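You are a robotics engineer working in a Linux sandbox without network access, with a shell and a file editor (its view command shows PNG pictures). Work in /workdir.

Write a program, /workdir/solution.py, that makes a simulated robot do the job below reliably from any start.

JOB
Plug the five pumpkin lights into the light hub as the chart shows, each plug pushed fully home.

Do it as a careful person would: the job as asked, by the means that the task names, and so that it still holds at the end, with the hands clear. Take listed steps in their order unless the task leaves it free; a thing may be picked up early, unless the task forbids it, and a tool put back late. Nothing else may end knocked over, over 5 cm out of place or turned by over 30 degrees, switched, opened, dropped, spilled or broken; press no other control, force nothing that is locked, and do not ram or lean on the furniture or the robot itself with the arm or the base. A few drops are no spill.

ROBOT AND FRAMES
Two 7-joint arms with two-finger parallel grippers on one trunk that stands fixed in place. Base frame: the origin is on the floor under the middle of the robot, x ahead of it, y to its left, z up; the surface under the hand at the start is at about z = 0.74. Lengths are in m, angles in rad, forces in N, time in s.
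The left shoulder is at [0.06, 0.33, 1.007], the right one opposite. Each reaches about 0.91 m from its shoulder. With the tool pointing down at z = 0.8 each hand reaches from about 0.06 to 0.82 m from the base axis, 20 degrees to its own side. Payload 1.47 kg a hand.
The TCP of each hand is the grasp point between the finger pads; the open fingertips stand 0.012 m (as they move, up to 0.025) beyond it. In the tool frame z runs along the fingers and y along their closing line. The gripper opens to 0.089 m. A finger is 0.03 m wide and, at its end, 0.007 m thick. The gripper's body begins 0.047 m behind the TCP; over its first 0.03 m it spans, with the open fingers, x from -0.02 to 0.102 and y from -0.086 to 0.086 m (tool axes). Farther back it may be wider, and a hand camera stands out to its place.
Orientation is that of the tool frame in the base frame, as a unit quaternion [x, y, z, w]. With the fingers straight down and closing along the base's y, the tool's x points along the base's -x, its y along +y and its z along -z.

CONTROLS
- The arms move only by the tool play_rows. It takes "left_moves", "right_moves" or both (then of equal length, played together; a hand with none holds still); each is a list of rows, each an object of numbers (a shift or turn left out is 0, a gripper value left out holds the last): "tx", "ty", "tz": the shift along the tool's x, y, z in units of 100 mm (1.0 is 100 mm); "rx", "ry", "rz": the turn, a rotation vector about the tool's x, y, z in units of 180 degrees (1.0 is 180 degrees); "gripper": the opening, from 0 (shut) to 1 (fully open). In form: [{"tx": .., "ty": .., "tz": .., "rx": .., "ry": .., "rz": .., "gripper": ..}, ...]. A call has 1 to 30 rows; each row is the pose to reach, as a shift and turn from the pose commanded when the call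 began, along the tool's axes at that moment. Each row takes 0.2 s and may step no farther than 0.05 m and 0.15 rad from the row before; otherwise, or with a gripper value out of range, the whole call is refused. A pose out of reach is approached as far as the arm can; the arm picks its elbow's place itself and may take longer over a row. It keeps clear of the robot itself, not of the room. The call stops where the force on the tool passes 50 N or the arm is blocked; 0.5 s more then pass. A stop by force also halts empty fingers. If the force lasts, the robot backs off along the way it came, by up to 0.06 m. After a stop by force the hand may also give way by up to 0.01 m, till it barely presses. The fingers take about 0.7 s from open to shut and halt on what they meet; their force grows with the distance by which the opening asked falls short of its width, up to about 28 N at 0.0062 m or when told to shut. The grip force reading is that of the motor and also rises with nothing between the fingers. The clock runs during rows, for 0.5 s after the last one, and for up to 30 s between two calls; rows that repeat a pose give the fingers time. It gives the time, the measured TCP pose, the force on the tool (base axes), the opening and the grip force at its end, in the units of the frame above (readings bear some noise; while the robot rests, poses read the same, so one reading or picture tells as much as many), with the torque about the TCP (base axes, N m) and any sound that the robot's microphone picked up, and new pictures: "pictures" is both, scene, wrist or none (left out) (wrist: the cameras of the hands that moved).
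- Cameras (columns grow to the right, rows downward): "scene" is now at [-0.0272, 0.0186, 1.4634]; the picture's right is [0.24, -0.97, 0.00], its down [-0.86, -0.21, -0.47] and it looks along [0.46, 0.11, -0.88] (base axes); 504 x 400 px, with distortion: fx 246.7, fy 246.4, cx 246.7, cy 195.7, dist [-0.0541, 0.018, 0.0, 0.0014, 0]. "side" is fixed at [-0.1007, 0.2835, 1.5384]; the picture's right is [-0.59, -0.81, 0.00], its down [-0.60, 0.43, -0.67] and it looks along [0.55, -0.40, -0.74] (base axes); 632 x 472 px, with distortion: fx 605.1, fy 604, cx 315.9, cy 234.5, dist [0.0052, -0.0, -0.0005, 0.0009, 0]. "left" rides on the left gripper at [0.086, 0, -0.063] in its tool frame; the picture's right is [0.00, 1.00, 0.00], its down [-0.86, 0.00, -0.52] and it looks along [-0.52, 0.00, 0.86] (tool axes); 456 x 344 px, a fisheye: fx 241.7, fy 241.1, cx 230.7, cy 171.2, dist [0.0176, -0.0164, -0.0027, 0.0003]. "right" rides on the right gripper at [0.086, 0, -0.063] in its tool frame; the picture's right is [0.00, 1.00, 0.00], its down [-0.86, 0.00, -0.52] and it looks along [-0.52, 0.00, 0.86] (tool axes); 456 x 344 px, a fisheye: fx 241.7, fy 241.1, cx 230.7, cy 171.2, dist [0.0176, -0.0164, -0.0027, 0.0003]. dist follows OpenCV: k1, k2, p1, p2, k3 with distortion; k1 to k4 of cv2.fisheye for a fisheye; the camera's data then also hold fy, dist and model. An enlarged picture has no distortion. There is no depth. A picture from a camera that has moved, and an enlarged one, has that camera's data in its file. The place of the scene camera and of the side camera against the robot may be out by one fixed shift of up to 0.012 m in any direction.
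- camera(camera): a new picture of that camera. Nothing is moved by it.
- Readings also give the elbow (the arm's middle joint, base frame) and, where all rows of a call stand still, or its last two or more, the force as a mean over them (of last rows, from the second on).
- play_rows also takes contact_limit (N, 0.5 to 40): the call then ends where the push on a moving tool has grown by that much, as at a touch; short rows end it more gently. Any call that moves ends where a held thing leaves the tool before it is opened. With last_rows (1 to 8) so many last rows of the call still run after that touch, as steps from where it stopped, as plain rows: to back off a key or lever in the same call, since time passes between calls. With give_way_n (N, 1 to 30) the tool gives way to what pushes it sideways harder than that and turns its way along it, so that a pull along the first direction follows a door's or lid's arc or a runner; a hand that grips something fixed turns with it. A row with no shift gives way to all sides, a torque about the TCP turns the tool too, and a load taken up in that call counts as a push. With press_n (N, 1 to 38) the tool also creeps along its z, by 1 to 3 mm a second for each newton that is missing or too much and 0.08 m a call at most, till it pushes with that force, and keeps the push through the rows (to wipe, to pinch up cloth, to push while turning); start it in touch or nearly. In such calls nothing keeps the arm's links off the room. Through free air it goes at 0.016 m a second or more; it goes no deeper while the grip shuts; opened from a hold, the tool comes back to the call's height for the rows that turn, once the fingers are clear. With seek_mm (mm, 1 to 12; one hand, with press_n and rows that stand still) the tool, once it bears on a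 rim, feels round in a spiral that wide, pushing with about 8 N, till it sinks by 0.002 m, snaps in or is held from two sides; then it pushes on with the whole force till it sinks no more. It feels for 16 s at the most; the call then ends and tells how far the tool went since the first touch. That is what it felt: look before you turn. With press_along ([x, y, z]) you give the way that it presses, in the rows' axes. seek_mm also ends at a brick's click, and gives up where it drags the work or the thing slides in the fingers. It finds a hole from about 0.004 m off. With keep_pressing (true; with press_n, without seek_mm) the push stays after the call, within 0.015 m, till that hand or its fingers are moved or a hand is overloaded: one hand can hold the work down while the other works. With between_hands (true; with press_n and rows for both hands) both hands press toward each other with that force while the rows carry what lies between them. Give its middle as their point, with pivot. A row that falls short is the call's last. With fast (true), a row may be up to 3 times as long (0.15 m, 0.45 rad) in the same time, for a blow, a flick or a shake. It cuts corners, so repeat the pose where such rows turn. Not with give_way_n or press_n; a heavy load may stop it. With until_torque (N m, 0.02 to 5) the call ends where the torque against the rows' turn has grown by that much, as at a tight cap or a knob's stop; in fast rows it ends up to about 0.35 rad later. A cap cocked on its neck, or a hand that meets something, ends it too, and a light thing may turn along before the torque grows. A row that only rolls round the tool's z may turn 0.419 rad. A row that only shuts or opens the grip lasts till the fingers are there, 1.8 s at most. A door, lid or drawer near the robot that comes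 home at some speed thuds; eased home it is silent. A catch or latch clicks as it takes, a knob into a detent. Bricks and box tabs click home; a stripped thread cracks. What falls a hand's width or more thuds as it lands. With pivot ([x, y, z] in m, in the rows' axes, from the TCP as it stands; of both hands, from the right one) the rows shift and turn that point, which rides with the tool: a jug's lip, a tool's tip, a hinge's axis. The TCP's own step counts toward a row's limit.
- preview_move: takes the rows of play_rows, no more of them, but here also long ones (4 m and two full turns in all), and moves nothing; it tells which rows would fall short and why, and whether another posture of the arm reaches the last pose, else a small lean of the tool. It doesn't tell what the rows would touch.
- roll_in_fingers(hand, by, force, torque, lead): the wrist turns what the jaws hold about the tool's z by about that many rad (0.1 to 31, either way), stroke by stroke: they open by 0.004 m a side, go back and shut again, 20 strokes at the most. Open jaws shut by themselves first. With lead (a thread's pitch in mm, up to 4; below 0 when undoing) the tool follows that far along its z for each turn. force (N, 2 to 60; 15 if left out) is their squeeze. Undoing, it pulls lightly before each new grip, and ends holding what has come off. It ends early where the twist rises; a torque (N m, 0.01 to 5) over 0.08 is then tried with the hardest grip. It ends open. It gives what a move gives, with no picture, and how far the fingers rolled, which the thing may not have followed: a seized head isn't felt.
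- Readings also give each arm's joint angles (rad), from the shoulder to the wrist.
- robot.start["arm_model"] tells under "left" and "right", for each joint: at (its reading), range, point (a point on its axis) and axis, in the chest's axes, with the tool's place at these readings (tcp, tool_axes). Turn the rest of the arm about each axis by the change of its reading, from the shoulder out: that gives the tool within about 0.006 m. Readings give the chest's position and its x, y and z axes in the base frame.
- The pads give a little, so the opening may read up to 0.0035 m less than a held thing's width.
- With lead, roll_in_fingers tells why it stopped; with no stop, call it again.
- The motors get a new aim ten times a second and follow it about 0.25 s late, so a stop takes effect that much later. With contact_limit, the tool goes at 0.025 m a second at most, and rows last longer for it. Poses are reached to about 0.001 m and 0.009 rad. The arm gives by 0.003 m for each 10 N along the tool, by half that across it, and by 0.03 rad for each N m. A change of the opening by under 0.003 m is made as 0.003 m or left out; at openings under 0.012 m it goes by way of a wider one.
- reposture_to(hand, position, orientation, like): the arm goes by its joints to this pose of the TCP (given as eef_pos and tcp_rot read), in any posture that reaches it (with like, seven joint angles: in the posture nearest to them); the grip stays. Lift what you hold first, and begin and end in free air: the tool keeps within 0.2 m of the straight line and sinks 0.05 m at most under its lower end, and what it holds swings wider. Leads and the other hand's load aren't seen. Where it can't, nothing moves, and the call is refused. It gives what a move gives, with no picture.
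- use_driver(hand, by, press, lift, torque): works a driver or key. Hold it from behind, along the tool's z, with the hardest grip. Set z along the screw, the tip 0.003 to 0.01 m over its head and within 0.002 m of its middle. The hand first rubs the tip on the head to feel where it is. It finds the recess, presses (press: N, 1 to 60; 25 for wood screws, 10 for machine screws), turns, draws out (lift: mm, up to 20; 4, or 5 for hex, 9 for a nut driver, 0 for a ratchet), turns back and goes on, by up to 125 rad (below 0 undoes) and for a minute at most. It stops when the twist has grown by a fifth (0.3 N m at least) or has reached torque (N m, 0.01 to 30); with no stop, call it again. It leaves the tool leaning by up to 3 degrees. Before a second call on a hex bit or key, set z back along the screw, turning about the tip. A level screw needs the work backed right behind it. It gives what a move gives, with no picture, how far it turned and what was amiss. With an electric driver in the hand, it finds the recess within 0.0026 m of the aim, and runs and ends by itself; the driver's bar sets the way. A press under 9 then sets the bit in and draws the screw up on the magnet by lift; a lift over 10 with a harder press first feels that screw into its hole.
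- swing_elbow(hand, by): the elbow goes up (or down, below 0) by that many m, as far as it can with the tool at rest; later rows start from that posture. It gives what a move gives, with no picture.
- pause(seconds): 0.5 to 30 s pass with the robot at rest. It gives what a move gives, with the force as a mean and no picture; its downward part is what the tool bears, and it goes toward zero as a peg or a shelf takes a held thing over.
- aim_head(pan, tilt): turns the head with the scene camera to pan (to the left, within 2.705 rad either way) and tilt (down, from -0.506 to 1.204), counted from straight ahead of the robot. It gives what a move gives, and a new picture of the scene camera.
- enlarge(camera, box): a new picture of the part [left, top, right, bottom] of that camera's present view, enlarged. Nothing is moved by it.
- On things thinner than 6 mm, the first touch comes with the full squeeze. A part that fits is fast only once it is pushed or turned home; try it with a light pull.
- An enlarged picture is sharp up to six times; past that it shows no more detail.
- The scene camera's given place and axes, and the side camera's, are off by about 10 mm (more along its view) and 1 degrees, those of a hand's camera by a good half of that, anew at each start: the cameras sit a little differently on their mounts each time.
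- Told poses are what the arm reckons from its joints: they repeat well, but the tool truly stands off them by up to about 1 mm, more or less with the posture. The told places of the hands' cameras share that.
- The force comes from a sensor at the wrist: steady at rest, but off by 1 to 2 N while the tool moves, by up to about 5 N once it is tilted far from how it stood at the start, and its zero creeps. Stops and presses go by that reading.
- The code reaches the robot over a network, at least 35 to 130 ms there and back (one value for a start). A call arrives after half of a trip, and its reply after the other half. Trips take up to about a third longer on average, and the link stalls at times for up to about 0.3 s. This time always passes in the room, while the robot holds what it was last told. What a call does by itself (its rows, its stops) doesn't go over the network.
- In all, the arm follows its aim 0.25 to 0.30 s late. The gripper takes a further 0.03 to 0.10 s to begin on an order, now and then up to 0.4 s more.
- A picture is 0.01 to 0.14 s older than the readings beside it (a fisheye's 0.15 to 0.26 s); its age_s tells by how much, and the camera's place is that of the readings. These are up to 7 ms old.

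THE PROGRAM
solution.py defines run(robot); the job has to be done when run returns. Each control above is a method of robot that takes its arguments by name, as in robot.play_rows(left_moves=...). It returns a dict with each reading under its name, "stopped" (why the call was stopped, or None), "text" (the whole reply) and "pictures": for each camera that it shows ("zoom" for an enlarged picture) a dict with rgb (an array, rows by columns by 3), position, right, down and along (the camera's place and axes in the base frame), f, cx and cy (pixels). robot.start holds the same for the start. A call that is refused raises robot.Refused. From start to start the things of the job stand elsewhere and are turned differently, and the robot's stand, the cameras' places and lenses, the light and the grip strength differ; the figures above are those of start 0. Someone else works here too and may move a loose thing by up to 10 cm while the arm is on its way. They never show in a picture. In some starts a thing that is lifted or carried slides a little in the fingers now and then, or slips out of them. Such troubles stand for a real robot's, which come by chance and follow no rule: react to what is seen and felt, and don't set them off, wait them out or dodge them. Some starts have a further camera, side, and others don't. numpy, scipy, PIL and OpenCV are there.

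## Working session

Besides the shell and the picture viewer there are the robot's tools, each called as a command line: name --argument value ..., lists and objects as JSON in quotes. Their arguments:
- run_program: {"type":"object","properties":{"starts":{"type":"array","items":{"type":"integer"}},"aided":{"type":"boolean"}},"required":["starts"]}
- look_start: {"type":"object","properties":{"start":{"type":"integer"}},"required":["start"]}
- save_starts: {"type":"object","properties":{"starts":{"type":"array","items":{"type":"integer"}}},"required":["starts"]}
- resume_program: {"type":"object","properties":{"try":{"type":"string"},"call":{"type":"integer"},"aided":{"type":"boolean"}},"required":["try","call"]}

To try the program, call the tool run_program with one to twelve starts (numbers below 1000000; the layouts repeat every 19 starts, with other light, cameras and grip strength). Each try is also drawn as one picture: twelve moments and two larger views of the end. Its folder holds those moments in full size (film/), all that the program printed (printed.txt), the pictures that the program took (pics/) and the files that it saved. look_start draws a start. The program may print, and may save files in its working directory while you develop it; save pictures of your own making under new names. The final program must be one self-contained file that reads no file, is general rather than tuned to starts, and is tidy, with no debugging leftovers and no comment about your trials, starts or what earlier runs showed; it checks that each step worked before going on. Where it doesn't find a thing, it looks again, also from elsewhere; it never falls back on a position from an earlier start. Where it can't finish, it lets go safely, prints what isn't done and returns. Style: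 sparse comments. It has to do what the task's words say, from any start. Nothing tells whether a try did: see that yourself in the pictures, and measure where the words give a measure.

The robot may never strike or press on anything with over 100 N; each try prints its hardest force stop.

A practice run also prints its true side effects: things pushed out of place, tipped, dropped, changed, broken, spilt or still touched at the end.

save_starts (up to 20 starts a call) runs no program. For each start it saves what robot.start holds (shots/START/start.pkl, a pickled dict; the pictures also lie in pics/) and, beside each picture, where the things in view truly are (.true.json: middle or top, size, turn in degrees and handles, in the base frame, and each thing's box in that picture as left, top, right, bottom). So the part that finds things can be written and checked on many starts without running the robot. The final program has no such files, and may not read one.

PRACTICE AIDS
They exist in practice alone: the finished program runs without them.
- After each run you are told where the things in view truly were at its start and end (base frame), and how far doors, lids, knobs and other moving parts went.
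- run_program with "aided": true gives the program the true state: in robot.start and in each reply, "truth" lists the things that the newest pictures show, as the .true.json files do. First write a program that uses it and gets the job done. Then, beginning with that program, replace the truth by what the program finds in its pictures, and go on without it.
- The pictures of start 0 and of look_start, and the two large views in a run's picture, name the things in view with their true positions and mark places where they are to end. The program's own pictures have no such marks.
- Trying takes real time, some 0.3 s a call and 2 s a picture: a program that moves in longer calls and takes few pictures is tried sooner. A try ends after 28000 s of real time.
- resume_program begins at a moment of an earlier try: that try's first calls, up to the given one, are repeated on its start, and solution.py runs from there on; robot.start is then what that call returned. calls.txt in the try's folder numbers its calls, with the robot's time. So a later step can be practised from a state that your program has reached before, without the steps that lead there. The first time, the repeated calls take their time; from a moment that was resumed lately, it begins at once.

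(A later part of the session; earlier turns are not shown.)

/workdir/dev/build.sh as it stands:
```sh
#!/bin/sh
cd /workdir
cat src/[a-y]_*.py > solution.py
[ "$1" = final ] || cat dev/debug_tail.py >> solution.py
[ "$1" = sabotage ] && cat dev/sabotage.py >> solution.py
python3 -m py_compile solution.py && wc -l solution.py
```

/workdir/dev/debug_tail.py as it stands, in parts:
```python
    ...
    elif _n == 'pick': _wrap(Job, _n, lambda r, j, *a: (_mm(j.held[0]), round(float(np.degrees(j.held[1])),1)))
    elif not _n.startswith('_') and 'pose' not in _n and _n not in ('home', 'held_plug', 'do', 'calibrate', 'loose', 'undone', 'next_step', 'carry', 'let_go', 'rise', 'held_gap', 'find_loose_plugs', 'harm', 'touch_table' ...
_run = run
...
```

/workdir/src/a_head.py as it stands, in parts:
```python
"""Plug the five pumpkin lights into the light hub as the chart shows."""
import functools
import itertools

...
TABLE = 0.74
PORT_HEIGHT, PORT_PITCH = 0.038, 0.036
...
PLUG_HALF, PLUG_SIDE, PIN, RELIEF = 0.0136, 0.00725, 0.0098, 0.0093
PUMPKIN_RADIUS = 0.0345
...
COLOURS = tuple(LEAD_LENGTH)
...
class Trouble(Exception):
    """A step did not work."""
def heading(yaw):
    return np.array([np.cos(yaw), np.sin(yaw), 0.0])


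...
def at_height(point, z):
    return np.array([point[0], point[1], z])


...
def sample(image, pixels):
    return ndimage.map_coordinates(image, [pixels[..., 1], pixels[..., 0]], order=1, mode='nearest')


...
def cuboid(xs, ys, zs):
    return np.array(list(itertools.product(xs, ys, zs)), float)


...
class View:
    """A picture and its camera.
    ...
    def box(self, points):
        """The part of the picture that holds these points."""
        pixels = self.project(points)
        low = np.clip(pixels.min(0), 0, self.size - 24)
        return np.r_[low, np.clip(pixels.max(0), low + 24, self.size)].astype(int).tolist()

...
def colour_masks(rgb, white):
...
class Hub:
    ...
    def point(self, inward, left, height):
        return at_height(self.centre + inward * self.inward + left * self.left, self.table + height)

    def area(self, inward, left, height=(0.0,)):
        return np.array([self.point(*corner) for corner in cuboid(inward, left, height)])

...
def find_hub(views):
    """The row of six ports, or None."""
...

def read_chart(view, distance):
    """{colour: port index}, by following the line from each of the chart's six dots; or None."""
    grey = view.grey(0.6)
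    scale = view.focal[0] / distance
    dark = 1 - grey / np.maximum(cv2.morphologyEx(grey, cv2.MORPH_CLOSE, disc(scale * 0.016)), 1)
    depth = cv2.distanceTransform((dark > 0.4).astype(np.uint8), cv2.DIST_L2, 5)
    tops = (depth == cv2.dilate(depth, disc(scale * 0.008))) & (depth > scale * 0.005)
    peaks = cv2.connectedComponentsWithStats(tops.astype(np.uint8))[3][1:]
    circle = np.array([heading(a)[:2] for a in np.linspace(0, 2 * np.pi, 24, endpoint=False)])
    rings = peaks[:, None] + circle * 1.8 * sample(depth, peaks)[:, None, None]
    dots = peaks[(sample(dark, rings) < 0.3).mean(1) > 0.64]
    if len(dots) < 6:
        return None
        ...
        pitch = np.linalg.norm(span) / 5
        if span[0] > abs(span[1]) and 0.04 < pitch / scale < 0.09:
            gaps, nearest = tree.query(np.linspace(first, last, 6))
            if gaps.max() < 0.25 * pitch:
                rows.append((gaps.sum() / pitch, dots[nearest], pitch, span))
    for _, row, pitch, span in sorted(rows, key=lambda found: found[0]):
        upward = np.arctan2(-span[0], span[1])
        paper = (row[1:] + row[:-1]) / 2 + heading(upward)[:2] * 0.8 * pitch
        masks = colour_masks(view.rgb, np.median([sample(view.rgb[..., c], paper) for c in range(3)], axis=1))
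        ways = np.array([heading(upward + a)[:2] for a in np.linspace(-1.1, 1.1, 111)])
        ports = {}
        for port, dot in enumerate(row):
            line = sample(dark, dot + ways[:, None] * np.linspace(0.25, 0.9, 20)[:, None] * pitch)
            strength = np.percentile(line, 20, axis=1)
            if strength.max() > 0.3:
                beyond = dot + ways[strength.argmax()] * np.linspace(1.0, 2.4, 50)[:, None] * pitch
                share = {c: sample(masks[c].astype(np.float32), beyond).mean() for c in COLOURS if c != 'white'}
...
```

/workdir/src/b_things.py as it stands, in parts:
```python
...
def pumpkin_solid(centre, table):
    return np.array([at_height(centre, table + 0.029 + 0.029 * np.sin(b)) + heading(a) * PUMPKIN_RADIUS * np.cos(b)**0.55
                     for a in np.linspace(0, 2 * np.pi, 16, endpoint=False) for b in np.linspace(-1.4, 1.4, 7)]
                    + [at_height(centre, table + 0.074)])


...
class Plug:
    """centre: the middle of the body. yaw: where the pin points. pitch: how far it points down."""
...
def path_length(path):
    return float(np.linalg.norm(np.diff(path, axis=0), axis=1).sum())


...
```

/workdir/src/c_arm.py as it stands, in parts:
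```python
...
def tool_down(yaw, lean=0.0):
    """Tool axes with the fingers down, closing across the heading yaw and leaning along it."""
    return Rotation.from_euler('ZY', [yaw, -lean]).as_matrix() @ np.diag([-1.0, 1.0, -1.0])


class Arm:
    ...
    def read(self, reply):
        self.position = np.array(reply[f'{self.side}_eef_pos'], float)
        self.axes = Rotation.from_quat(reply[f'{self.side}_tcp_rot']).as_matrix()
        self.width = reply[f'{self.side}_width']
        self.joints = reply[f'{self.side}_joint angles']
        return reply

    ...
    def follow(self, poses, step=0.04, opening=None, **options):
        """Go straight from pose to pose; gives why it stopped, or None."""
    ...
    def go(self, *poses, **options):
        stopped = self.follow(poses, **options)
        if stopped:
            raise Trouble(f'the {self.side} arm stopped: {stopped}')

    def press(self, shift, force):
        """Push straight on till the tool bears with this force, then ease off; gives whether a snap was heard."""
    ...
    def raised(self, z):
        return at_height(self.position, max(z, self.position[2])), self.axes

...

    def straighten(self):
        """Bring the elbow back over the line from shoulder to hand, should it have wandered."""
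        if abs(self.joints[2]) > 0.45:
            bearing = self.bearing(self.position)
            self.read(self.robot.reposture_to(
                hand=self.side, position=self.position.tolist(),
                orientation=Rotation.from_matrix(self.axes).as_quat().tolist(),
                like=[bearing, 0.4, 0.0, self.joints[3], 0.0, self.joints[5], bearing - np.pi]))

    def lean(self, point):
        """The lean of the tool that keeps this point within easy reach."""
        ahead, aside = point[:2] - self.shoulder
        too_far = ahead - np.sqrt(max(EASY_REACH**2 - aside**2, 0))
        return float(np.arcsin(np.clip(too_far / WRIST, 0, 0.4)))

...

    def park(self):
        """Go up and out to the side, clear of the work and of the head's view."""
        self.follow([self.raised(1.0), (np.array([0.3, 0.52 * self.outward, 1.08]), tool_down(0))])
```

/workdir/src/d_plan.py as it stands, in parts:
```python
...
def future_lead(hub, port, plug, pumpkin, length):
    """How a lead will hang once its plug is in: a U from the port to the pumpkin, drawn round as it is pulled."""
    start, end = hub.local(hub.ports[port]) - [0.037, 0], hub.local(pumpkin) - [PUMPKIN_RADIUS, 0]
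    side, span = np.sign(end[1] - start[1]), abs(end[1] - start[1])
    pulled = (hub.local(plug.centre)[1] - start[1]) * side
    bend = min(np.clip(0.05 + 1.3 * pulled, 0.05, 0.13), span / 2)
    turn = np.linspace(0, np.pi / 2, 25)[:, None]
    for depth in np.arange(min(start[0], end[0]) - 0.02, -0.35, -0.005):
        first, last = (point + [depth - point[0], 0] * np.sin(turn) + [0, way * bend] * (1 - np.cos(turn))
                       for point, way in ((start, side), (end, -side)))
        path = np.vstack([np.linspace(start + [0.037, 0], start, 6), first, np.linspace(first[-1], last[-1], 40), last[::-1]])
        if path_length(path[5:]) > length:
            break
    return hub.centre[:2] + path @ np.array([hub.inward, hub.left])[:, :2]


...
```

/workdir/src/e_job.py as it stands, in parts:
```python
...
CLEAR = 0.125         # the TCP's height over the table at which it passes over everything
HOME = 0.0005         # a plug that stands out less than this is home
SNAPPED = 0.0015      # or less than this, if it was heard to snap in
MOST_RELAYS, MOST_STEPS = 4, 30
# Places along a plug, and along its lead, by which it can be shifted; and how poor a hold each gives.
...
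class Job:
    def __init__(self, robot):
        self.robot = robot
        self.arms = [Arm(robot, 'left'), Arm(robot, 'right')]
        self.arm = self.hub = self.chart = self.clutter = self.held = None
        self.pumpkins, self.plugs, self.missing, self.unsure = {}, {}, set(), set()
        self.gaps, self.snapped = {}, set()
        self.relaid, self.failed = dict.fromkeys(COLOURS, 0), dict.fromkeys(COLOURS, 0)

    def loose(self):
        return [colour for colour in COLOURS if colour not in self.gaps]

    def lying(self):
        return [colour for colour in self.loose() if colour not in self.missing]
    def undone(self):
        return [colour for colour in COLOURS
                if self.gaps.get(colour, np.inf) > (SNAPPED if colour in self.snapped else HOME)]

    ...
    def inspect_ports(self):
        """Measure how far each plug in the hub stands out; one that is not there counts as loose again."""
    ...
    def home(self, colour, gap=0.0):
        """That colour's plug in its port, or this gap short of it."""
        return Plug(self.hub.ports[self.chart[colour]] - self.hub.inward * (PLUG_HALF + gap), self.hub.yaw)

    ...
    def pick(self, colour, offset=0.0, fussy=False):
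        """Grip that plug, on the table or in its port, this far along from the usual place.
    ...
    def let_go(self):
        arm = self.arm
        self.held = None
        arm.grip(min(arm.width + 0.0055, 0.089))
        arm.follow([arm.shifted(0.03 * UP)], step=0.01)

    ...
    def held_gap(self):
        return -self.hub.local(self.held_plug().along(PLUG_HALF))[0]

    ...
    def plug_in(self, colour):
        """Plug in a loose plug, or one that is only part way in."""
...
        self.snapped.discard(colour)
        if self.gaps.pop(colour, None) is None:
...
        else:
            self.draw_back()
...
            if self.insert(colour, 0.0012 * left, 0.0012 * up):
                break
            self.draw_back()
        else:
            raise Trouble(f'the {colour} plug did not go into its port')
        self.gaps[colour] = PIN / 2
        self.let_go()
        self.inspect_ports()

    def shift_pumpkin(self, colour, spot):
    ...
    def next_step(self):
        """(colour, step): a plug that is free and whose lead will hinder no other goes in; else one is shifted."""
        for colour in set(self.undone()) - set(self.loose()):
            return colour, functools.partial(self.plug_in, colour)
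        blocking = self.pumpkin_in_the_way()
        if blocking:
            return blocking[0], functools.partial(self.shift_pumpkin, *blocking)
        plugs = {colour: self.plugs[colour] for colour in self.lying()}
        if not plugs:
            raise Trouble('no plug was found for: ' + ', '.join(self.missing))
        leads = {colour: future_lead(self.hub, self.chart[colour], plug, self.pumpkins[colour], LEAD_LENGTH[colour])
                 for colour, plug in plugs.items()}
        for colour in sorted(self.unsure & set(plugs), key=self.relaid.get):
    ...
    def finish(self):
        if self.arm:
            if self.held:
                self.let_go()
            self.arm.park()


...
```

View /workdir/dev/v.png

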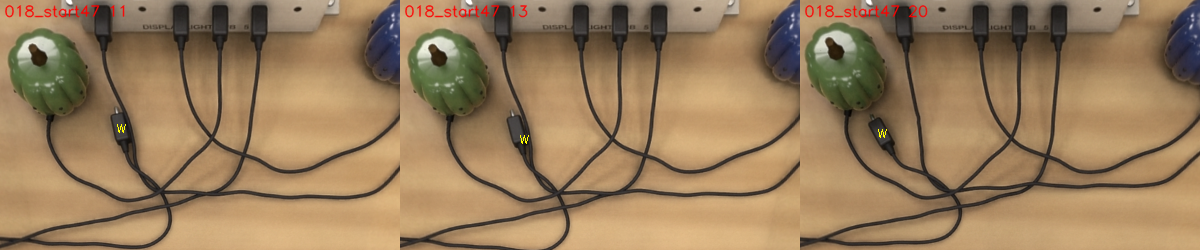

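```bash
cd /workdir && python3 - <<'EOF'
def sub(path, old, new):
    s = open(path).read()
    assert s.count(old) == 1, (path, old, s.count(old))
    open(path, 'w').write(s.replace(old, new))
E = 'src/e_job.py'
sub(E, """SNAPPED = 0.0015      # or less than this, if it was heard to snap in
""", """SNAPPED = 0.0015      # or up to this, if it was heard to snap in and has not crept out since
""")
sub(E, "        self.gaps, self.snapped = {}, set()\n", "        self.gaps, self.snapped, self.allowed = {}, set(), dict.fromkeys(COLOURS, HOME)\n")
sub(E, """        return [colour for colour in COLOURS
                if self.gaps.get(colour, np.inf) > (SNAPPED if colour in self.snapped else HOME)]
""", """        return [colour for colour in COLOURS if self.gaps.get(colour, np.inf) > self.allowed[colour]]
""")
sub(E, """        self.gaps[colour] = PIN / 2
        self.let_go()
        self.inspect_ports()
""", """        self.leave_in_port(colour)

    def press_again(self, colour):
        self.pick(colour)
        self.arm.press(0.029 * self.hub.inward, 28)
        self.leave_in_port(colour)

    def leave_in_port(self, colour):
        self.gaps[colour], self.allowed[colour] = PIN / 2, HOME
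        self.let_go()
        self.inspect_ports()
        if colour in self.snapped and colour in self.gaps:
            self.allowed[colour] = np.clip(self.gaps[colour] + 0.0007, HOME, SNAPPED)
""")
sub(E, """        for colour in set(self.undone()) - set(self.loose()):
            return colour, functools.partial(self.plug_in, colour)
""", """        for colour in self.undone():
            if colour in self.gaps and self.failed[colour] < 3:
                crept = colour in self.snapped and self.gaps[colour] < SNAPPED
                return colour, functools.partial(self.press_again if crept else self.plug_in, colour)
""")
EOF
sed -n 1,175p src/e_job.py
```

```text
# ---------------------------------------------------------------- the job

TIP_GAP = 0.0045      # fingertips over the table in a grip: a lead fits under them
OPEN = 0.022
LOW, HIGH = PLUG_SIDE + 0.006, 0.065      # heights at which a plug is carried
CLEAR = 0.125         # the TCP's height over the table at which it passes over everything
HOME = 0.0005         # a plug that stands out less than this is home
SNAPPED = 0.0015      # or up to this, if it was heard to snap in and has not crept out since
MOST_RELAYS, MOST_STEPS = 4, 30
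# Places along a plug, and along its lead, by which it can be shifted; and how poor a hold each gives.
HOLDS = {0.0: 0.0, 0.012: 0.02, -0.012: 0.02, -0.022: 0.035, -0.045: 0.13, -0.07: 0.17}


class Job:
    def __init__(self, robot):
        self.robot = robot
        self.arms = [Arm(robot, 'left'), Arm(robot, 'right')]
        self.arm = self.hub = self.chart = self.clutter = self.held = None
        self.pumpkins, self.plugs, self.missing, self.unsure = {}, {}, set(), set()
        self.gaps, self.snapped, self.allowed = {}, set(), dict.fromkeys(COLOURS, HOME)
        self.relaid, self.failed = dict.fromkeys(COLOURS, 0), dict.fromkeys(COLOURS, 0)

    def loose(self):
        return [colour for colour in COLOURS if colour not in self.gaps]

    def lying(self):
        return [colour for colour in self.loose() if colour not in self.missing]

    def undone(self):
        return [colour for colour in COLOURS if self.gaps.get(colour, np.inf) > self.allowed[colour]]

    # ------------------------------------------------------------ looking

    def find_hub_and_chart(self):
        for pan, tilt in ((0.0, 0.92), (0.2, 0.85), (-0.2, 1.0)):
            whole = View(self.robot.aim_head(pan=pan, tilt=tilt)['pictures']['scene'])

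            def look(points):
                return View(self.robot.enlarge(camera='scene', box=whole.box(points))['pictures']['zoom'])

            views = []
            for y in (-0.13, 0.13, -0.39, 0.39):
                if self.hub is None:
                    views.append(look(cuboid((0.42, 0.82), (y - 0.15, y + 0.15), [TABLE + PORT_HEIGHT])))
                    self.hub = find_hub(views)
            for half in (0.34, 0.45) if self.hub else ():
                view = look(self.hub.area((0.1, 0.36), (-half, half), (0.0, 0.26)))
                self.chart = read_chart(view, np.linalg.norm(self.hub.point(0.2, 0, 0.1) - view.origin))
                if self.chart:
                    return
        raise Trouble('the chart could not be read' if self.hub else 'the hub was not found')

    def rise(self, inward=-0.19, left=0.0):
        hub, arm = self.hub, self.arm
        arm.go(arm.raised(hub.table + CLEAR))
        arm.go((hub.point(inward, left, 0.385), tool_down(hub.yaw)), opening=0.089)
        arm.straighten()

    def calibrate(self):
        """Place the hub and the hand's camera exactly, from several views of the ports."""
        arm, sightings = self.arm, []
        self.rise()
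        stands = ((-0.09, 0, 0.23, 0, 0.15), (-0.07, 0, 0.125, 0, 0.2), (-0.13, 0, 0.115, 0, 0.5),
                  (-0.1, -0.07, 0.13, 0.45, 0.3), (-0.1, 0.05, 0.13, 0, 0.3), (-0.17, 0, 0.2, 0, 0.45))
        for inward, aside, height, yaw, lean in stands:
            axes = tool_down(self.hub.yaw + yaw * arm.outward, lean)
            arm.follow([(self.hub.point(inward, aside * arm.outward, height), axes)], opening=0.089)
            pad = 0.012 if sightings else 0.04
            view = arm.look(self.hub.area((-pad, pad), (-0.09 - pad, 0, 0.09 + pad), [PORT_HEIGHT]))
            seen = self.hub if sightings else find_hub([view])
            if seen is None:
                continue
            ports, pixels = match_ports(view, seen, 0.014)
            if len(ports) >= 3:
                sightings.append((view.picture, ports, pixels))
                arm.mount, self.hub, miss = adjust(sightings, seen, 0.004)
        if len(sightings) < 4 or miss > 1.5:
            raise Trouble('the ports were not seen well enough')
        return sightings

    def touch_table(self):
        """The table's height as the fingertips find it, at its barest spot, and a sighting of their seam."""
        hub, arm = self.hub, self.arm
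        spots = hub.area(np.arange(-0.14, -0.035, 0.01), np.arange(-0.12, 0.121, 0.01), [PLUG_SIDE])
        spot = spots[np.argmax(np.minimum(self.clutter.room(spots), 0.035)
                               - 0.03 * np.linalg.norm(hub.local(spots) + [0.05, 0], axis=1))]
        lean = arm.lean(spot)
        arm.go(self.tip_pose(spot, hub.yaw, lean, 0.1), self.tip_pose(spot, hub.yaw, lean, 0.012), opening=0.015)
        seam = arm.seam()
        if not arm.follow([self.tip_pose(spot, hub.yaw, lean, -0.008)], step=0.001, contact_limit=3):
            raise Trouble('the fingers did not meet the table')
        return (arm.position + arm.axes @ [0, 0, FINGER_TIP])[2] - FINGER_HALF * abs(arm.axes[2, 0]), seam

    def survey(self):
        """Look over the table from above, and again from elsewhere while something does not show."""
        hub, arm = self.hub, self.arm
        for inward, left, least in ((-0.19, 0.0, 0.63), (-0.13, 0.09, 0.63), (-0.13, -0.09, 0.63), (-0.25, 0.0, 0.0)):
            self.rise(inward, left)
            views = [arm.look(hub.area((-0.2, 0.03), (-0.17, 0.17)))]
            views += [arm.look(hub.area((-0.31, 0.15), (0.08 * side, 0.38 * side))) for side in (-1, 1)]
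            self.pumpkins.update(find_pumpkins(views, hub))
            if len(self.pumpkins) == len(COLOURS):
                self.find_loose_plugs(views, least)
                if not self.missing:
                    return
        if not self.plugs:
            raise Trouble('the pumpkins and their plugs were not all found')

    def find_loose_plugs(self, views, least):
        """Find the loose plugs where they were, or else anew, by their leads, among those that score this much."""
        hub = self.hub
        low, high = hub.centre - [0.38, 0.56, 0], hub.centre + [0.12, 0.56, 0]
        plan = Plan(views, hub.table + PLUG_SIDE, low, high)
        solids = [pumpkin_solid(centre, hub.table) for centre in self.pumpkins.values()]
        placed = [solid for colour, gap in self.gaps.items() for solid in self.home(colour, gap).solids()]
        hidden = plan.outline(solids + placed + [hub.solid()], 0.002) | (hub.local(plan.points)[..., 0] > 0.09)
        self.clutter = Clutter(plan, hidden)

        self.missing, strangers = set(self.loose()), []
        for score, plug in find_plugs(plan, hidden):
            plug = trued(views, plug)
            for colour in self.missing & set(self.plugs):
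                if apart(plug.centre, self.plugs[colour].centre) < 0.01:
                    self.plugs[colour] = plug
                    self.missing.remove(colour)
                    break
            else:
                strangers += [plug] if score > least else []
        if len(strangers) < len(self.missing):
            return
        colours = [colour for colour in self.loose() if colour in self.missing | self.unsure]
        found = strangers[:len(self.missing)] + [self.plugs[colour] for colour in colours if colour not in self.missing]
        if len(colours) > 1:
            plan = Plan(views, hub.table + 0.003, low, high)
            hidden = plan.outline(solids + [plug.solids()[0] for plug in found], 0.001)
            hidden |= ~plan.seen & (cv2.dilate(plan.seen.astype(np.uint8), disc(40)) > 0)
            pumpkins = {colour: self.pumpkins[colour] for colour in colours}
            before = {colour: plug for colour, plug in self.plugs.items() if colour not in self.unsure}
            ranked = pairings(trace_leads(plan, hidden, found, pumpkins), found, pumpkins, before)
            if not ranked:
                return
            lowest, best = ranked[0]
            found = [found[best[colour]] for colour in colours]
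            self.unsure = {colour for doubt, other in ranked for colour in colours
                           if doubt < lowest + 25 and other[colour] != best[colour]}
        self.plugs.update(zip(colours, found))
        self.failed.update(dict.fromkeys(self.missing, 0))
        self.missing.clear()

    def inspect_ports(self):
        """Measure how far each plug in the hub stands out; one that is not there counts as loose again."""
        hub, arm = self.hub, self.arm
        arm.go(arm.raised(hub.table + CLEAR))
        arm.go((hub.point(-0.05, 0, 0.16), tool_down(hub.yaw, 0.12)), opening=0.089)
        view = arm.look(hub.area((-0.045, 0.0), (-0.103, 0, 0.103), [PORT_HEIGHT]))
        shift = hub_as_seen(view, hub).centre - hub.centre
        for colour in list(self.gaps):
            home = self.home(colour).centre + shift
            fits = [fit_plug(view, lambda x: Plug(home - (gap + x[0]) * hub.inward + x[1] * hub.left, hub.yaw),
                             (0.004, 0.001)) for gap in (0.0, 0.006)]
            plug, share = max(fits, key=lambda fit: fit[1])
            self.gaps[colour] = float((home - plug.centre) @ hub.inward)
            if share < 0.45 or self.gaps[colour] > PIN:
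                del self.gaps[colour]

    # ------------------------------------------------------------ poses

    def home(self, colour, gap=0.0):
        """That colour's plug in its port, or this gap short of it."""
        return Plug(self.hub.ports[self.chart[colour]] - self.hub.inward * (PLUG_HALF + gap), self.hub.yaw)

    def tip_pose(self, point, yaw, lean, height):
        """The pose with the fingertips over this point, their lowest corner this high over the table."""
```

```bash
cd /workdir && sed -n '175,$p' src/e_job.py | sed -n '32,150p;245,$p'; awk 'length>120{print FILENAME": "FNR": "length}' src/*.py
```

```text
        arm.go(over(seen, 0.14), opening=OPEN + 0.03 * abs(np.sin(skew)))
        arm.straighten()
        arm.go(over(seen, 0.08))
        plug, share = fit_level_plug(arm.look(seen.centre + cuboid((-0.035, 0.035), (-0.035, 0.035), [0])), seen)
        if share < 0.4 and offset > -0.03:
            raise Trouble(f'the {colour} plug is not where it was')
        if fussy and (share < 0.8 or abs(skew) > 0.1):
            raise Trouble(f'the {colour} plug does not lie straight, flat and free')
        plug = plug if share > 0.4 else seen
        touched = arm.follow([over(plug, depth)], step=0.005, contact_limit=5)
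        if fussy and touched or arm.position[2] > over(plug, depth + 0.004)[0][2]:
            raise Trouble(f'something is in the way of the {colour} plug')
        arm.grip(0)
        if not (0.0125 < arm.width < 0.017 or offset and arm.width > 0.001):
            raise Trouble(f'the fingers did not close on the {colour} plug')
        centre = (plug.centre - arm.position) @ arm.axes
        self.held = (centre * [1, 0, 1], float(np.arcsin(arm.axes[:, 2] @ heading(plug.yaw + skew))))

    def check_grip(self):
        """See how the plug sits in the fingers now, and go by that; gives how far to the left the port shows."""
        arm, before = self.arm, self.held_plug()
        view = arm.look(before.centre + cuboid((-0.035, 0.036), (-0.015, 0.015), (-0.008, 0.012)), margin=0.0012)
        fits = []
        for slide, drop, dip in itertools.product((0, -0.005, 0.005), (0, 0.004), (0, -0.2, 0.2)):
            start = before.along(slide) - drop * UP
            fits.append(fit_plug(view, lambda x: Plug(start + arm.axes @ x[:3], before.yaw, before.pitch + dip + x[3],
                                                      before.roll), (0.003, 0.001, 0.002, 0.06)))
            if fits[-1][1] > 0.9:
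                break
        plug, share = max(fits, key=lambda fit: fit[1])
        centre, lean = (plug.centre - arm.position) @ arm.axes, self.held[1] + plug.pitch - before.pitch
        if share < 0.8 or arm.width < 0.0125:
            raise Trouble('the plug is not in the fingers as it should be')
        self.held = (centre, lean)
        if centre[0] > GRIP_AT + NOSE - 0.0015 or not -0.1 < lean < 0.45:
            raise Trouble('the plug has slid too far in the fingers')
        return self.hub.local(hub_as_seen(view, self.hub).centre)[1]

    def carry(self, goal, height):
        """Take the held plug up to that height, across, and down to the goal."""
        way = []
        for plug in (self.held_plug(), goal):
            back = min(0.0, -0.045 - self.hub.local(plug.centre)[0]) * self.hub.inward
            way.append(Plug(at_height(plug.centre + back, self.hub.table + height), plug.yaw))
        self.arm.go(*map(self.holding_pose, way + [goal]), step=0.015, contact_limit=6)

    def let_go(self):
        arm = self.arm
        self.held = None
        arm.grip(min(arm.width + 0.0055, 0.089))
        arm.follow([arm.shifted(0.03 * UP)], step=0.01)

    def relay(self, colour, spot, offset):
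        """Shift a plug to the spot, low over the table, so that a lead above it stays behind."""
        self.pick(colour, offset)
        self.carry(Plug(spot.centre + 0.001 * UP, spot.yaw), LOW)
        self.plugs[colour] = spot
        self.relaid[colour] += 1
        self.let_go()

    def held_gap(self):
        return -self.hub.local(self.held_plug().along(PLUG_HALF))[0]

    def insert(self, colour, left, up):
        """Try the held plug in its port, aiming this far to the left and up; gives whether it went home."""
        hub, arm = self.hub, self.arm
        aside = (self.check_grip() + left) * hub.left + up * UP
        for gap in (PIN + 0.005, PIN + 0.002):
            arm.go(self.holding_pose(Plug(self.home(colour, gap).centre + aside, hub.yaw)), step=0.002)
        snapped = arm.press(0.018 * hub.inward, 9)
        if self.held_gap() > PIN - 0.001:
            return False
        for force in (28, 38):
            snapped |= arm.press(0.029 * hub.inward, force)
            if snapped:
                self.snapped.add(colour)
                return True
        self.check_grip()
        return self.held_gap() < HOME

    def draw_back(self):
        self.arm.go(self.arm.shifted(min(self.held_gap() - PIN - 0.008, 0) * self.hub.inward), step=0.003)

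    def plug_in(self, colour):
        """Plug in a loose plug, or one that is only part way in."""
        self.pick(colour, fussy=colour in self.loose() and self.failed[colour] < 2)
        self.snapped.discard(colour)
        if self.gaps.pop(colour, None) is None:
            self.carry(self.home(colour, PIN + 0.008), HIGH)
        else:
            self.draw_back()
        for left, up in ((0, 0), (0, 1), (0, -1), (1, 0), (-1, 0), (0, 2), (0, -2)):
            if self.insert(colour, 0.0012 * left, 0.0012 * up):
                break
            self.draw_back()
        else:
            raise Trouble(f'the {colour} plug did not go into its port')
        self.leave_in_port(colour)

    def press_again(self, colour):
        self.pick(colour)
        self.arm.press(0.029 * self.hub.inward, 28)
        self.leave_in_port(colour)

    def leave_in_port(self, colour):
        self.gaps[colour], self.allowed[colour] = PIN / 2, HOME
        self.let_go()
        self.inspect_ports()
        if colour in self.snapped and colour in self.gaps:
            self.allowed[colour] = np.clip(self.gaps[colour] + 0.0007, HOME, SNAPPED)

    def shift_pumpkin(self, colour, spot):
        hub, arm, start = self.hub, self.arm, self.pumpkins[colour]
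        axes = tool_down(hub.yaw, arm.lean(start))
        arm.go((at_height(start, hub.table + CLEAR), axes), opening=0.089)
        arm.go((at_height(start, hub.table + 0.04), axes), step=0.005, contact_limit=4)
        arm.grip(2 * PUMPKIN_RADIUS - 0.005)
        arm.go(arm.shifted(at_height(spot - start, 0.001)), step=0.005, contact_limit=8)
            raise Trouble('no plug was found for: ' + ', '.join(self.missing))
        leads = {colour: future_lead(self.hub, self.chart[colour], plug, self.pumpkins[colour], LEAD_LENGTH[colour])
                 for colour, plug in plugs.items()}
        for colour in sorted(self.unsure & set(plugs), key=self.relaid.get):
            step = self.best_relay(colour, leads)[1]
            if step and self.relaid[colour] + self.failed[colour] < 2:
                return colour, step
        self.unsure.clear()

        harm = {colour: {other: self.harm(leads[colour], other, plugs[other]) for other in plugs if other != colour}
                for colour in plugs}
        cover = {colour: min(self.clutter.at_grip(self.clutter.without(plug), plug) / 0.03 + self.failed[colour], 1)
                 for colour, plug in plugs.items()}
        cost = {colour: sum(harm[colour].values()) + cover[colour] for colour in plugs}
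        choices = [(cost[colour], colour, functools.partial(self.plug_in, colour)) for colour in plugs]
        for colour in plugs if min(cost.values()) > 0.25 else ():
            if self.relaid[colour] < MOST_RELAYS:
                price, step = self.best_relay(colour, leads)
                after = min(cost[other] - harm[other].get(colour, cover[colour]) for other in plugs)
                choices.append((after + 0.5 * price, colour, step))
        return min(choices, key=lambda choice: choice[0] + 0.3 * self.failed[choice[1]])[1:]

    def do(self):
        for arm in self.arms:
            arm.park()
        self.find_hub_and_chart()
        ports = self.hub.ports[list(self.chart.values())]
        self.arm = min(self.arms, key=lambda arm: max(apart(arm.shoulder, port) for port in ports))
        sightings = self.calibrate()
        self.survey()
        table, seam = self.touch_table()
        felt = Hub(at_height(self.hub.centre, table + PORT_HEIGHT), self.hub.yaw)
        self.arm.mount, self.hub, _ = adjust(sightings, felt, 0.00005, [seam] if seam else [])
        self.arm.go(self.arm.raised(self.hub.table + CLEAR))
        for _ in range(MOST_STEPS):
            colour, step = self.next_step()
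            try:
                step()
                self.failed[colour] = 0
            except (Trouble, self.robot.Refused) as trouble:
                print(trouble)
                self.failed[colour] += 1
                self.recover(colour)
            if not self.undone():
                return
            self.survey()

    def finish(self):
        if self.arm:
            if self.held:
                self.let_go()
            self.arm.park()


def run(robot):
    job = Job(robot)
    try:
        job.do()
    except (Trouble, robot.Refused) as trouble:
        print(trouble)
    job.finish()
    print('Not plugged in: ' + ', '.join(job.undone()) if job.undone() else 'All five plugs are home.')
src/b_things.py: 6: 121
src/d_plan.py: 33: 126
```

```bash
cd /workdir && python3 - <<'EOF'
def sub(path, old, new):
    s = open(path).read()
    assert s.count(old) == 1, (path, old, s.count(old))
    open(path, 'w').write(s.replace(old, new))
A, B, C, D, E = 'src/a_head.py', 'src/b_things.py', 'src/c_arm.py', 'src/d_plan.py', 'src/e_job.py'
s = open(E).read()
a, b = s.index("    def find_hub_and_chart"), s.index("    def calibrate")
s = s[:a] + '''    def lookouts(self):
        """Functions that give an enlarged picture of some points: from the head, then from each hand."""
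        def look(points):
            return View(self.robot.enlarge(camera='scene', box=whole.box(points))['pictures']['zoom'])

        for pan, tilt in ((0.0, 0.92), (0.2, 0.85), (-0.2, 1.0)):
            whole = View(self.robot.aim_head(pan=pan, tilt=tilt)['pictures']['scene'])
            yield look
        for arm in self.arms:
            arm.follow([(np.array([0.36, 0.06 * arm.outward, 1.1]), tool_down(0, 0.3))])
            yield arm.look
            arm.park()

    def find_hub_and_chart(self):
        for look in self.lookouts():
            views = []
            for y in (-0.13, 0.13, -0.39, 0.39):
                if self.hub is None:
                    views.append(look(cuboid((0.42, 0.82), (y - 0.15, y + 0.15), [TABLE + PORT_HEIGHT])))
                    self.hub = find_hub(views)
            for half in (0.34, 0.45) if self.hub else ():
                view = look(self.hub.area((0.1, 0.36), (-half, half), (0.0, 0.26)))
                self.chart = read_chart(view, self.hub.point(0.2, 0, 0.1))
                if self.chart:
                    return
        raise Trouble('the chart could not be read' if self.hub else 'the hub was not found')

    def rise(self, inward=-0.19, left=0.0):
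        hub, arm = self.hub, self.arm
        arm.go(arm.raised(hub.table + CLEAR))
        arm.follow([(hub.point(inward, left, 0.385), tool_down(hub.yaw))], opening=0.089)
        arm.straighten()

''' + s[b:]
open(E, 'w').write(s)
sub(A, '''def read_chart(view, distance):
    """{colour: port index}, by following the line from each of the chart's six dots; or None."""
    grey = view.grey(0.6)
    scale = view.focal[0] / distance
''', '''def read_chart(view, near):
    """{colour: port index}, by following the line from each of the chart's six dots; or None."""
    upright = np.s_[::-1, ::-1] if view.axes[1, 2] > 0 else np.s_[:]
    rgb, grey = view.rgb[upright], view.grey(0.6)[upright].copy()
    scale = view.focal[0] / np.linalg.norm(near - view.origin)
''')
sub(A, "masks = colour_masks(view.rgb, np.median([sample(view.rgb[..., c], paper) for c in range(3)], axis=1))",
       "masks = colour_masks(rgb, np.median([sample(rgb[..., c], paper) for c in range(3)], axis=1))")
sub(E, """        for arm in self.arms:
            arm.park()
        self.find_hub_and_chart()
""", """        self.park()
        self.find_hub_and_chart()
        self.park()
""")
sub(E, """    def finish(self):
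        if self.arm:
            if self.held:
                self.let_go()
            self.arm.park()
""", """    def park(self):
        if self.held:
            self.let_go()
        for arm in self.arms:
            arm.park()
""")
sub(E, "    job.finish()\n", "    job.park()\n")
sub(E, "        if self.held_gap() > PIN - 0.001:\n", "        if self.held_gap() > PIN - 0.001 or arm.width < 0.0125:\n")
sub(E, """        self.gaps[colour], self.allowed[colour] = PIN / 2, HOME
""", """        self.gaps[colour], self.allowed[colour] = PIN / 2, HOME
        self.plugs[colour] = Plug(at_height(self.home(colour, 0.05).centre, self.hub.table + PLUG_SIDE), self.hub.yaw)
""")
sub(E, """    def leave_in_port(self, colour):
""", """    def leave_in_port(self, colour):
        \"\"\"Let go and see that the plug is home. Should it come out again, its place is in front of its port.\"\"\"
""")
sub(E, """            raise Trouble('no plug was found for: ' + ', '.join(self.missing))""", """            raise Trouble('no plug is left that can be taken')""")
s = open(C).read()
a, b = s.index("    def straighten"), s.index("    def lean")
s = s[:a] + '''    def straighten(self):
        """Bring the elbow back over the line from shoulder to hand, should it have wandered."""
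        if abs(self.joints[2]) > 0.45:
            bearing = self.bearing(self.position)
            with contextlib.suppress(self.robot.Refused):
                self.read(self.robot.reposture_to(
                    hand=self.side, position=self.position.tolist(),
                    orientation=Rotation.from_matrix(self.axes).as_quat().tolist(),
                    like=[bearing, 0.4, 0.0, self.joints[3], 0.0, self.joints[5], bearing - np.pi]))

''' + s[b:]
open(C, 'w').write(s)
sub(A, "import functools\n", "import contextlib\nimport functools\n")
sub(C, "raise Trouble(f'the {self.side} arm stopped: {stopped}')", "raise Trouble(f'the {self.side} arm fell short ({stopped.split(\";\")[0]})')")
sub(B, """    return np.array([at_height(centre, table + 0.029 + 0.029 * np.sin(b)) + heading(a) * PUMPKIN_RADIUS * np.cos(b)**0.55
                     for a in np.linspace(0, 2 * np.pi, 16, endpoint=False) for b in np.linspace(-1.4, 1.4, 7)]
                    + [at_height(centre, table + 0.074)])
""", """    \"\"\"Points on a pumpkin's skin, and last the tip of its stalk.\"\"\"
    skin = [at_height(centre, table + 0.029 * (1 + np.sin(b))) + heading(a) * PUMPKIN_RADIUS * np.cos(b)**0.55
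            for a in np.linspace(0, 2 * np.pi, 16, endpoint=False) for b in np.linspace(-1.4, 1.4, 7)]
    return np.array(skin + [at_height(centre, table + 0.074)])
""")
sub(D, """        path = np.vstack([np.linspace(start + [0.037, 0], start, 6), first, np.linspace(first[-1], last[-1], 40), last[::-1]])
        if path_length(path[5:]) > length:
            break
""", """        path = np.vstack([first, np.linspace(first[-1], last[-1], 40), last[::-1]])
        if path_length(path) > length:
            break
    path = np.vstack([np.linspace(start + [0.037, 0], start, 6), path])
""")
T='dev/debug_tail.py'
sub(T, "'lying', 'obstacles', 'best_hold')", "'lying', 'obstacles', 'best_hold', 'lookouts')")
EOF
cat > dev/force.py <<'EOF'


# ---- development only: the head finds nothing; one plug is pressed again
_lookouts = Job.lookouts
def _hands_only(j):
    skip = 3 + int(abs(j.robot.start['left_eef_pos'][0]) * 1e4) % 2
    for k, look in enumerate(_lookouts(j)):
        if k >= skip: yield look
Job.lookouts = _hands_only
_do = Job.do
def _do2(j):
    _do(j)
    print('chart', j.chart)
    j.gaps['blue'] = 0.001
    c, step = j.next_step(); print(c, step.func.__name__); step()
Job.do = _do2
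EOF
dev/build.sh; cat dev/force.py >> solution.py; python3 -m py_compile solution.py; awk 'length>120{print FILENAME": "FNR": "length}' src/*.py; python3 -m pyflakes solution.py 2>&1 | head -5
```

```text
1372 solution.py
python3.13: No module named pyflakes
```

run_program --starts '[57,64,71]' --aided true

```text
start 57: the program ran to its end; ended at 331 s after 213 calls; force stops 0; side effects: none; picture: runs/019_start57/film.png
truly, at the start (base frame, m): orange pumpkin lead middle [0.341, 0.234, 0.742]; orange pumpkin plug middle [0.455, 0.026, 0.747], turned -90.0 degrees; white pumpkin lead middle [0.356, 0.221, 0.742]; white pumpkin plug middle [0.435, 0.078, 0.747], turned -94.0 degrees; green pumpkin lead middle [0.364, 0.181, 0.743]; green pumpkin plug middle [0.425, 0.118, 0.747], turned -89.0 degrees; blue pumpkin lead middle [0.382, -0.14, 0.743]; blue pumpkin plug middle [0.444, -0.076, 0.747], turned -88.0 degrees; yellow pumpkin lead middle [0.297, -0.154, 0.741]; yellow pumpkin plug middle [0.398, -0.018, 0.747], turned -91.0 degrees; blue pumpkin light middle [0.523, -0.177, 0.776], turned -88.0 degrees; yellow pumpkin light middle [0.469, -0.264, 0.776], turned -91.0 degrees; green pumpkin light middle [0.497, 0.226, 0.776], turned -89.0 degrees; white pumpkin light middle [0.528, 0.315, 0.776], turned -94.0 degrees; plug chart middle [0.768, -0.069, 0.873], turned -69.0 degrees; orange pumpkin light middle [0.532, 0.405, 0.776], turned -90.0 degrees
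truly, at the end (base frame, m): orange pumpkin lead middle [0.366, 0.205, 0.746]; orange pumpkin plug middle [0.501, -0.024, 0.778], turned -90.0 degrees; white pumpkin lead middle [0.384, 0.203, 0.747]; white pumpkin plug middle [0.501, 0.084, 0.778], turned -90.0 degrees; green pumpkin lead middle [0.415, 0.111, 0.755]; green pumpkin plug middle [0.501, 0.012, 0.778], turned -90.0 degrees; blue pumpkin lead middle [0.424, -0.061, 0.753]; blue pumpkin plug middle [0.501, 0.048, 0.778], turned -90.0 degrees; yellow pumpkin lead middle [0.373, -0.066, 0.748]; yellow pumpkin plug middle [0.501, 0.12, 0.778], turned -90.0 degrees; orange pumpkin light middle [0.532, 0.405, 0.776], turned -90.0 degrees; yellow pumpkin light middle [0.469, -0.264, 0.776], turned -91.0 degrees; white pumpkin light middle [0.528, 0.315, 0.776], turned -94.0 degrees
chart {'yellow': 0, 'white': 1, 'blue': 2, 'green': 3, 'orange': 4}
blue g
All five plugs are home.

start 64: the program ran to its end; ended at 379 s after 245 calls; force stops 0; side effects: none; picture: runs/019_start64/film.png
truly, at the start (base frame, m): orange pumpkin lead middle [0.486, 0.098, 0.731]; orange pumpkin plug middle [0.586, -0.115, 0.747], turned -94.0 degrees; white pumpkin lead middle [0.57, 0.045, 0.742]; white pumpkin plug middle [0.672, -0.084, 0.747], turned -88.0 degrees; green pumpkin lead middle [0.586, 0.019, 0.743]; green pumpkin plug middle [0.659, -0.034, 0.747], turned -81.0 degrees; blue pumpkin lead middle [0.539, -0.305, 0.743]; blue pumpkin plug middle [0.561, -0.218, 0.747], turned -58.0 degrees; yellow pumpkin lead middle [0.589, -0.354, 0.743]; yellow pumpkin plug middle [0.664, -0.189, 0.747], turned -79.0 degrees; blue pumpkin light middle [0.68, -0.266, 0.776], turned -58.0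 degrees
truly, at the end (base frame, m): orange pumpkin lead middle [0.548, 0.057, 0.746]; orange pumpkin plug middle [0.701, -0.174, 0.778], turned -90.0 degrees; white pumpkin lead middle [0.583, 0.05, 0.747]; white pumpkin plug middle [0.701, -0.066, 0.778], turned -90.0 degrees; green pumpkin lead middle [0.62, -0.038, 0.753]; green pumpkin plug middle [0.701, -0.138, 0.778], turned -90.0 degrees; blue pumpkin lead middle [0.6, -0.193, 0.753]; blue pumpkin plug middle [0.701, -0.102, 0.778], turned -90.0 degrees; yellow pumpkin lead middle [0.631, -0.239, 0.751]; yellow pumpkin plug middle [0.701, -0.03, 0.778], turned -90.0 degrees
chart {'yellow': 0, 'white': 1, 'blue': 2, 'green': 3, 'orange': 4}
blue g
All five plugs are home.

start 71: the program ran to its end; ended at 319 s after 205 calls; force stops 0; side effects: none; picture: runs/019_start71/film.png
truly, at the start (base frame, m): orange pumpkin lead middle [0.366, 0.146, 0.742]; orange pumpkin plug middle [0.463, -0.067, 0.747], turned -96.0 degrees; white pumpkin lead middle [0.365, 0.11, 0.744]; white pumpkin plug middle [0.456, -0.028, 0.747], turned -90.0 degrees; green pumpkin lead middle [0.411, 0.082, 0.743]; green pumpkin plug middle [0.47, 0.018, 0.747], turned -90.0 degrees; blue pumpkin lead middle [0.361, -0.257, 0.744]; blue pumpkin plug middle [0.413, -0.183, 0.747], turned -79.0 degrees; yellow pumpkin lead middle [0.368, -0.252, 0.742]; yellow pumpkin plug middle [0.474, -0.121, 0.747], turned -93.0 degrees; blue pumpkin light middle [0.505, -0.27, 0.776], turned -78.0 degrees; green pumpkin light middle [0.545, 0.124, 0.776], turned -90.0 degrees; yellow pumpkin light middle [0.534, -0.369, 0.776], turned -93.0 degrees; white pumpkin light middle [0.53, 0.215, 0.776], turned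 -90.0 degrees; orange pumpkin light middle [0.573, 0.303, 0.776], turned -95.0 degrees
truly, at the end (base frame, m): orange pumpkin lead middle [0.387, 0.124, 0.746]; orange pumpkin plug middle [0.501, -0.124, 0.778], turned -90.0 degrees; white pumpkin lead middle [0.387, 0.108, 0.747]; white pumpkin plug middle [0.501, -0.016, 0.778], turned -90.0 degrees; green pumpkin lead middle [0.438, 0.018, 0.757]; green pumpkin plug middle [0.501, -0.088, 0.778], turned -90.0 degrees; blue pumpkin lead middle [0.416, -0.16, 0.753]; blue pumpkin plug middle [0.5, -0.052, 0.779], turned -90.0 degrees; yellow pumpkin lead middle [0.405, -0.178, 0.748]; yellow pumpkin plug middle [0.501, 0.02, 0.778], turned -89.0 degrees; yellow pumpkin light middle [0.534, -0.369, 0.776], turned -93.0 degrees; blue pumpkin light middle [0.505, -0.27, 0.776], turned -78.0 degrees
chart {'yellow': 0, 'white': 1, 'blue': 2, 'green': 3, 'orange': 4}
blue g
All five plugs are home.
```

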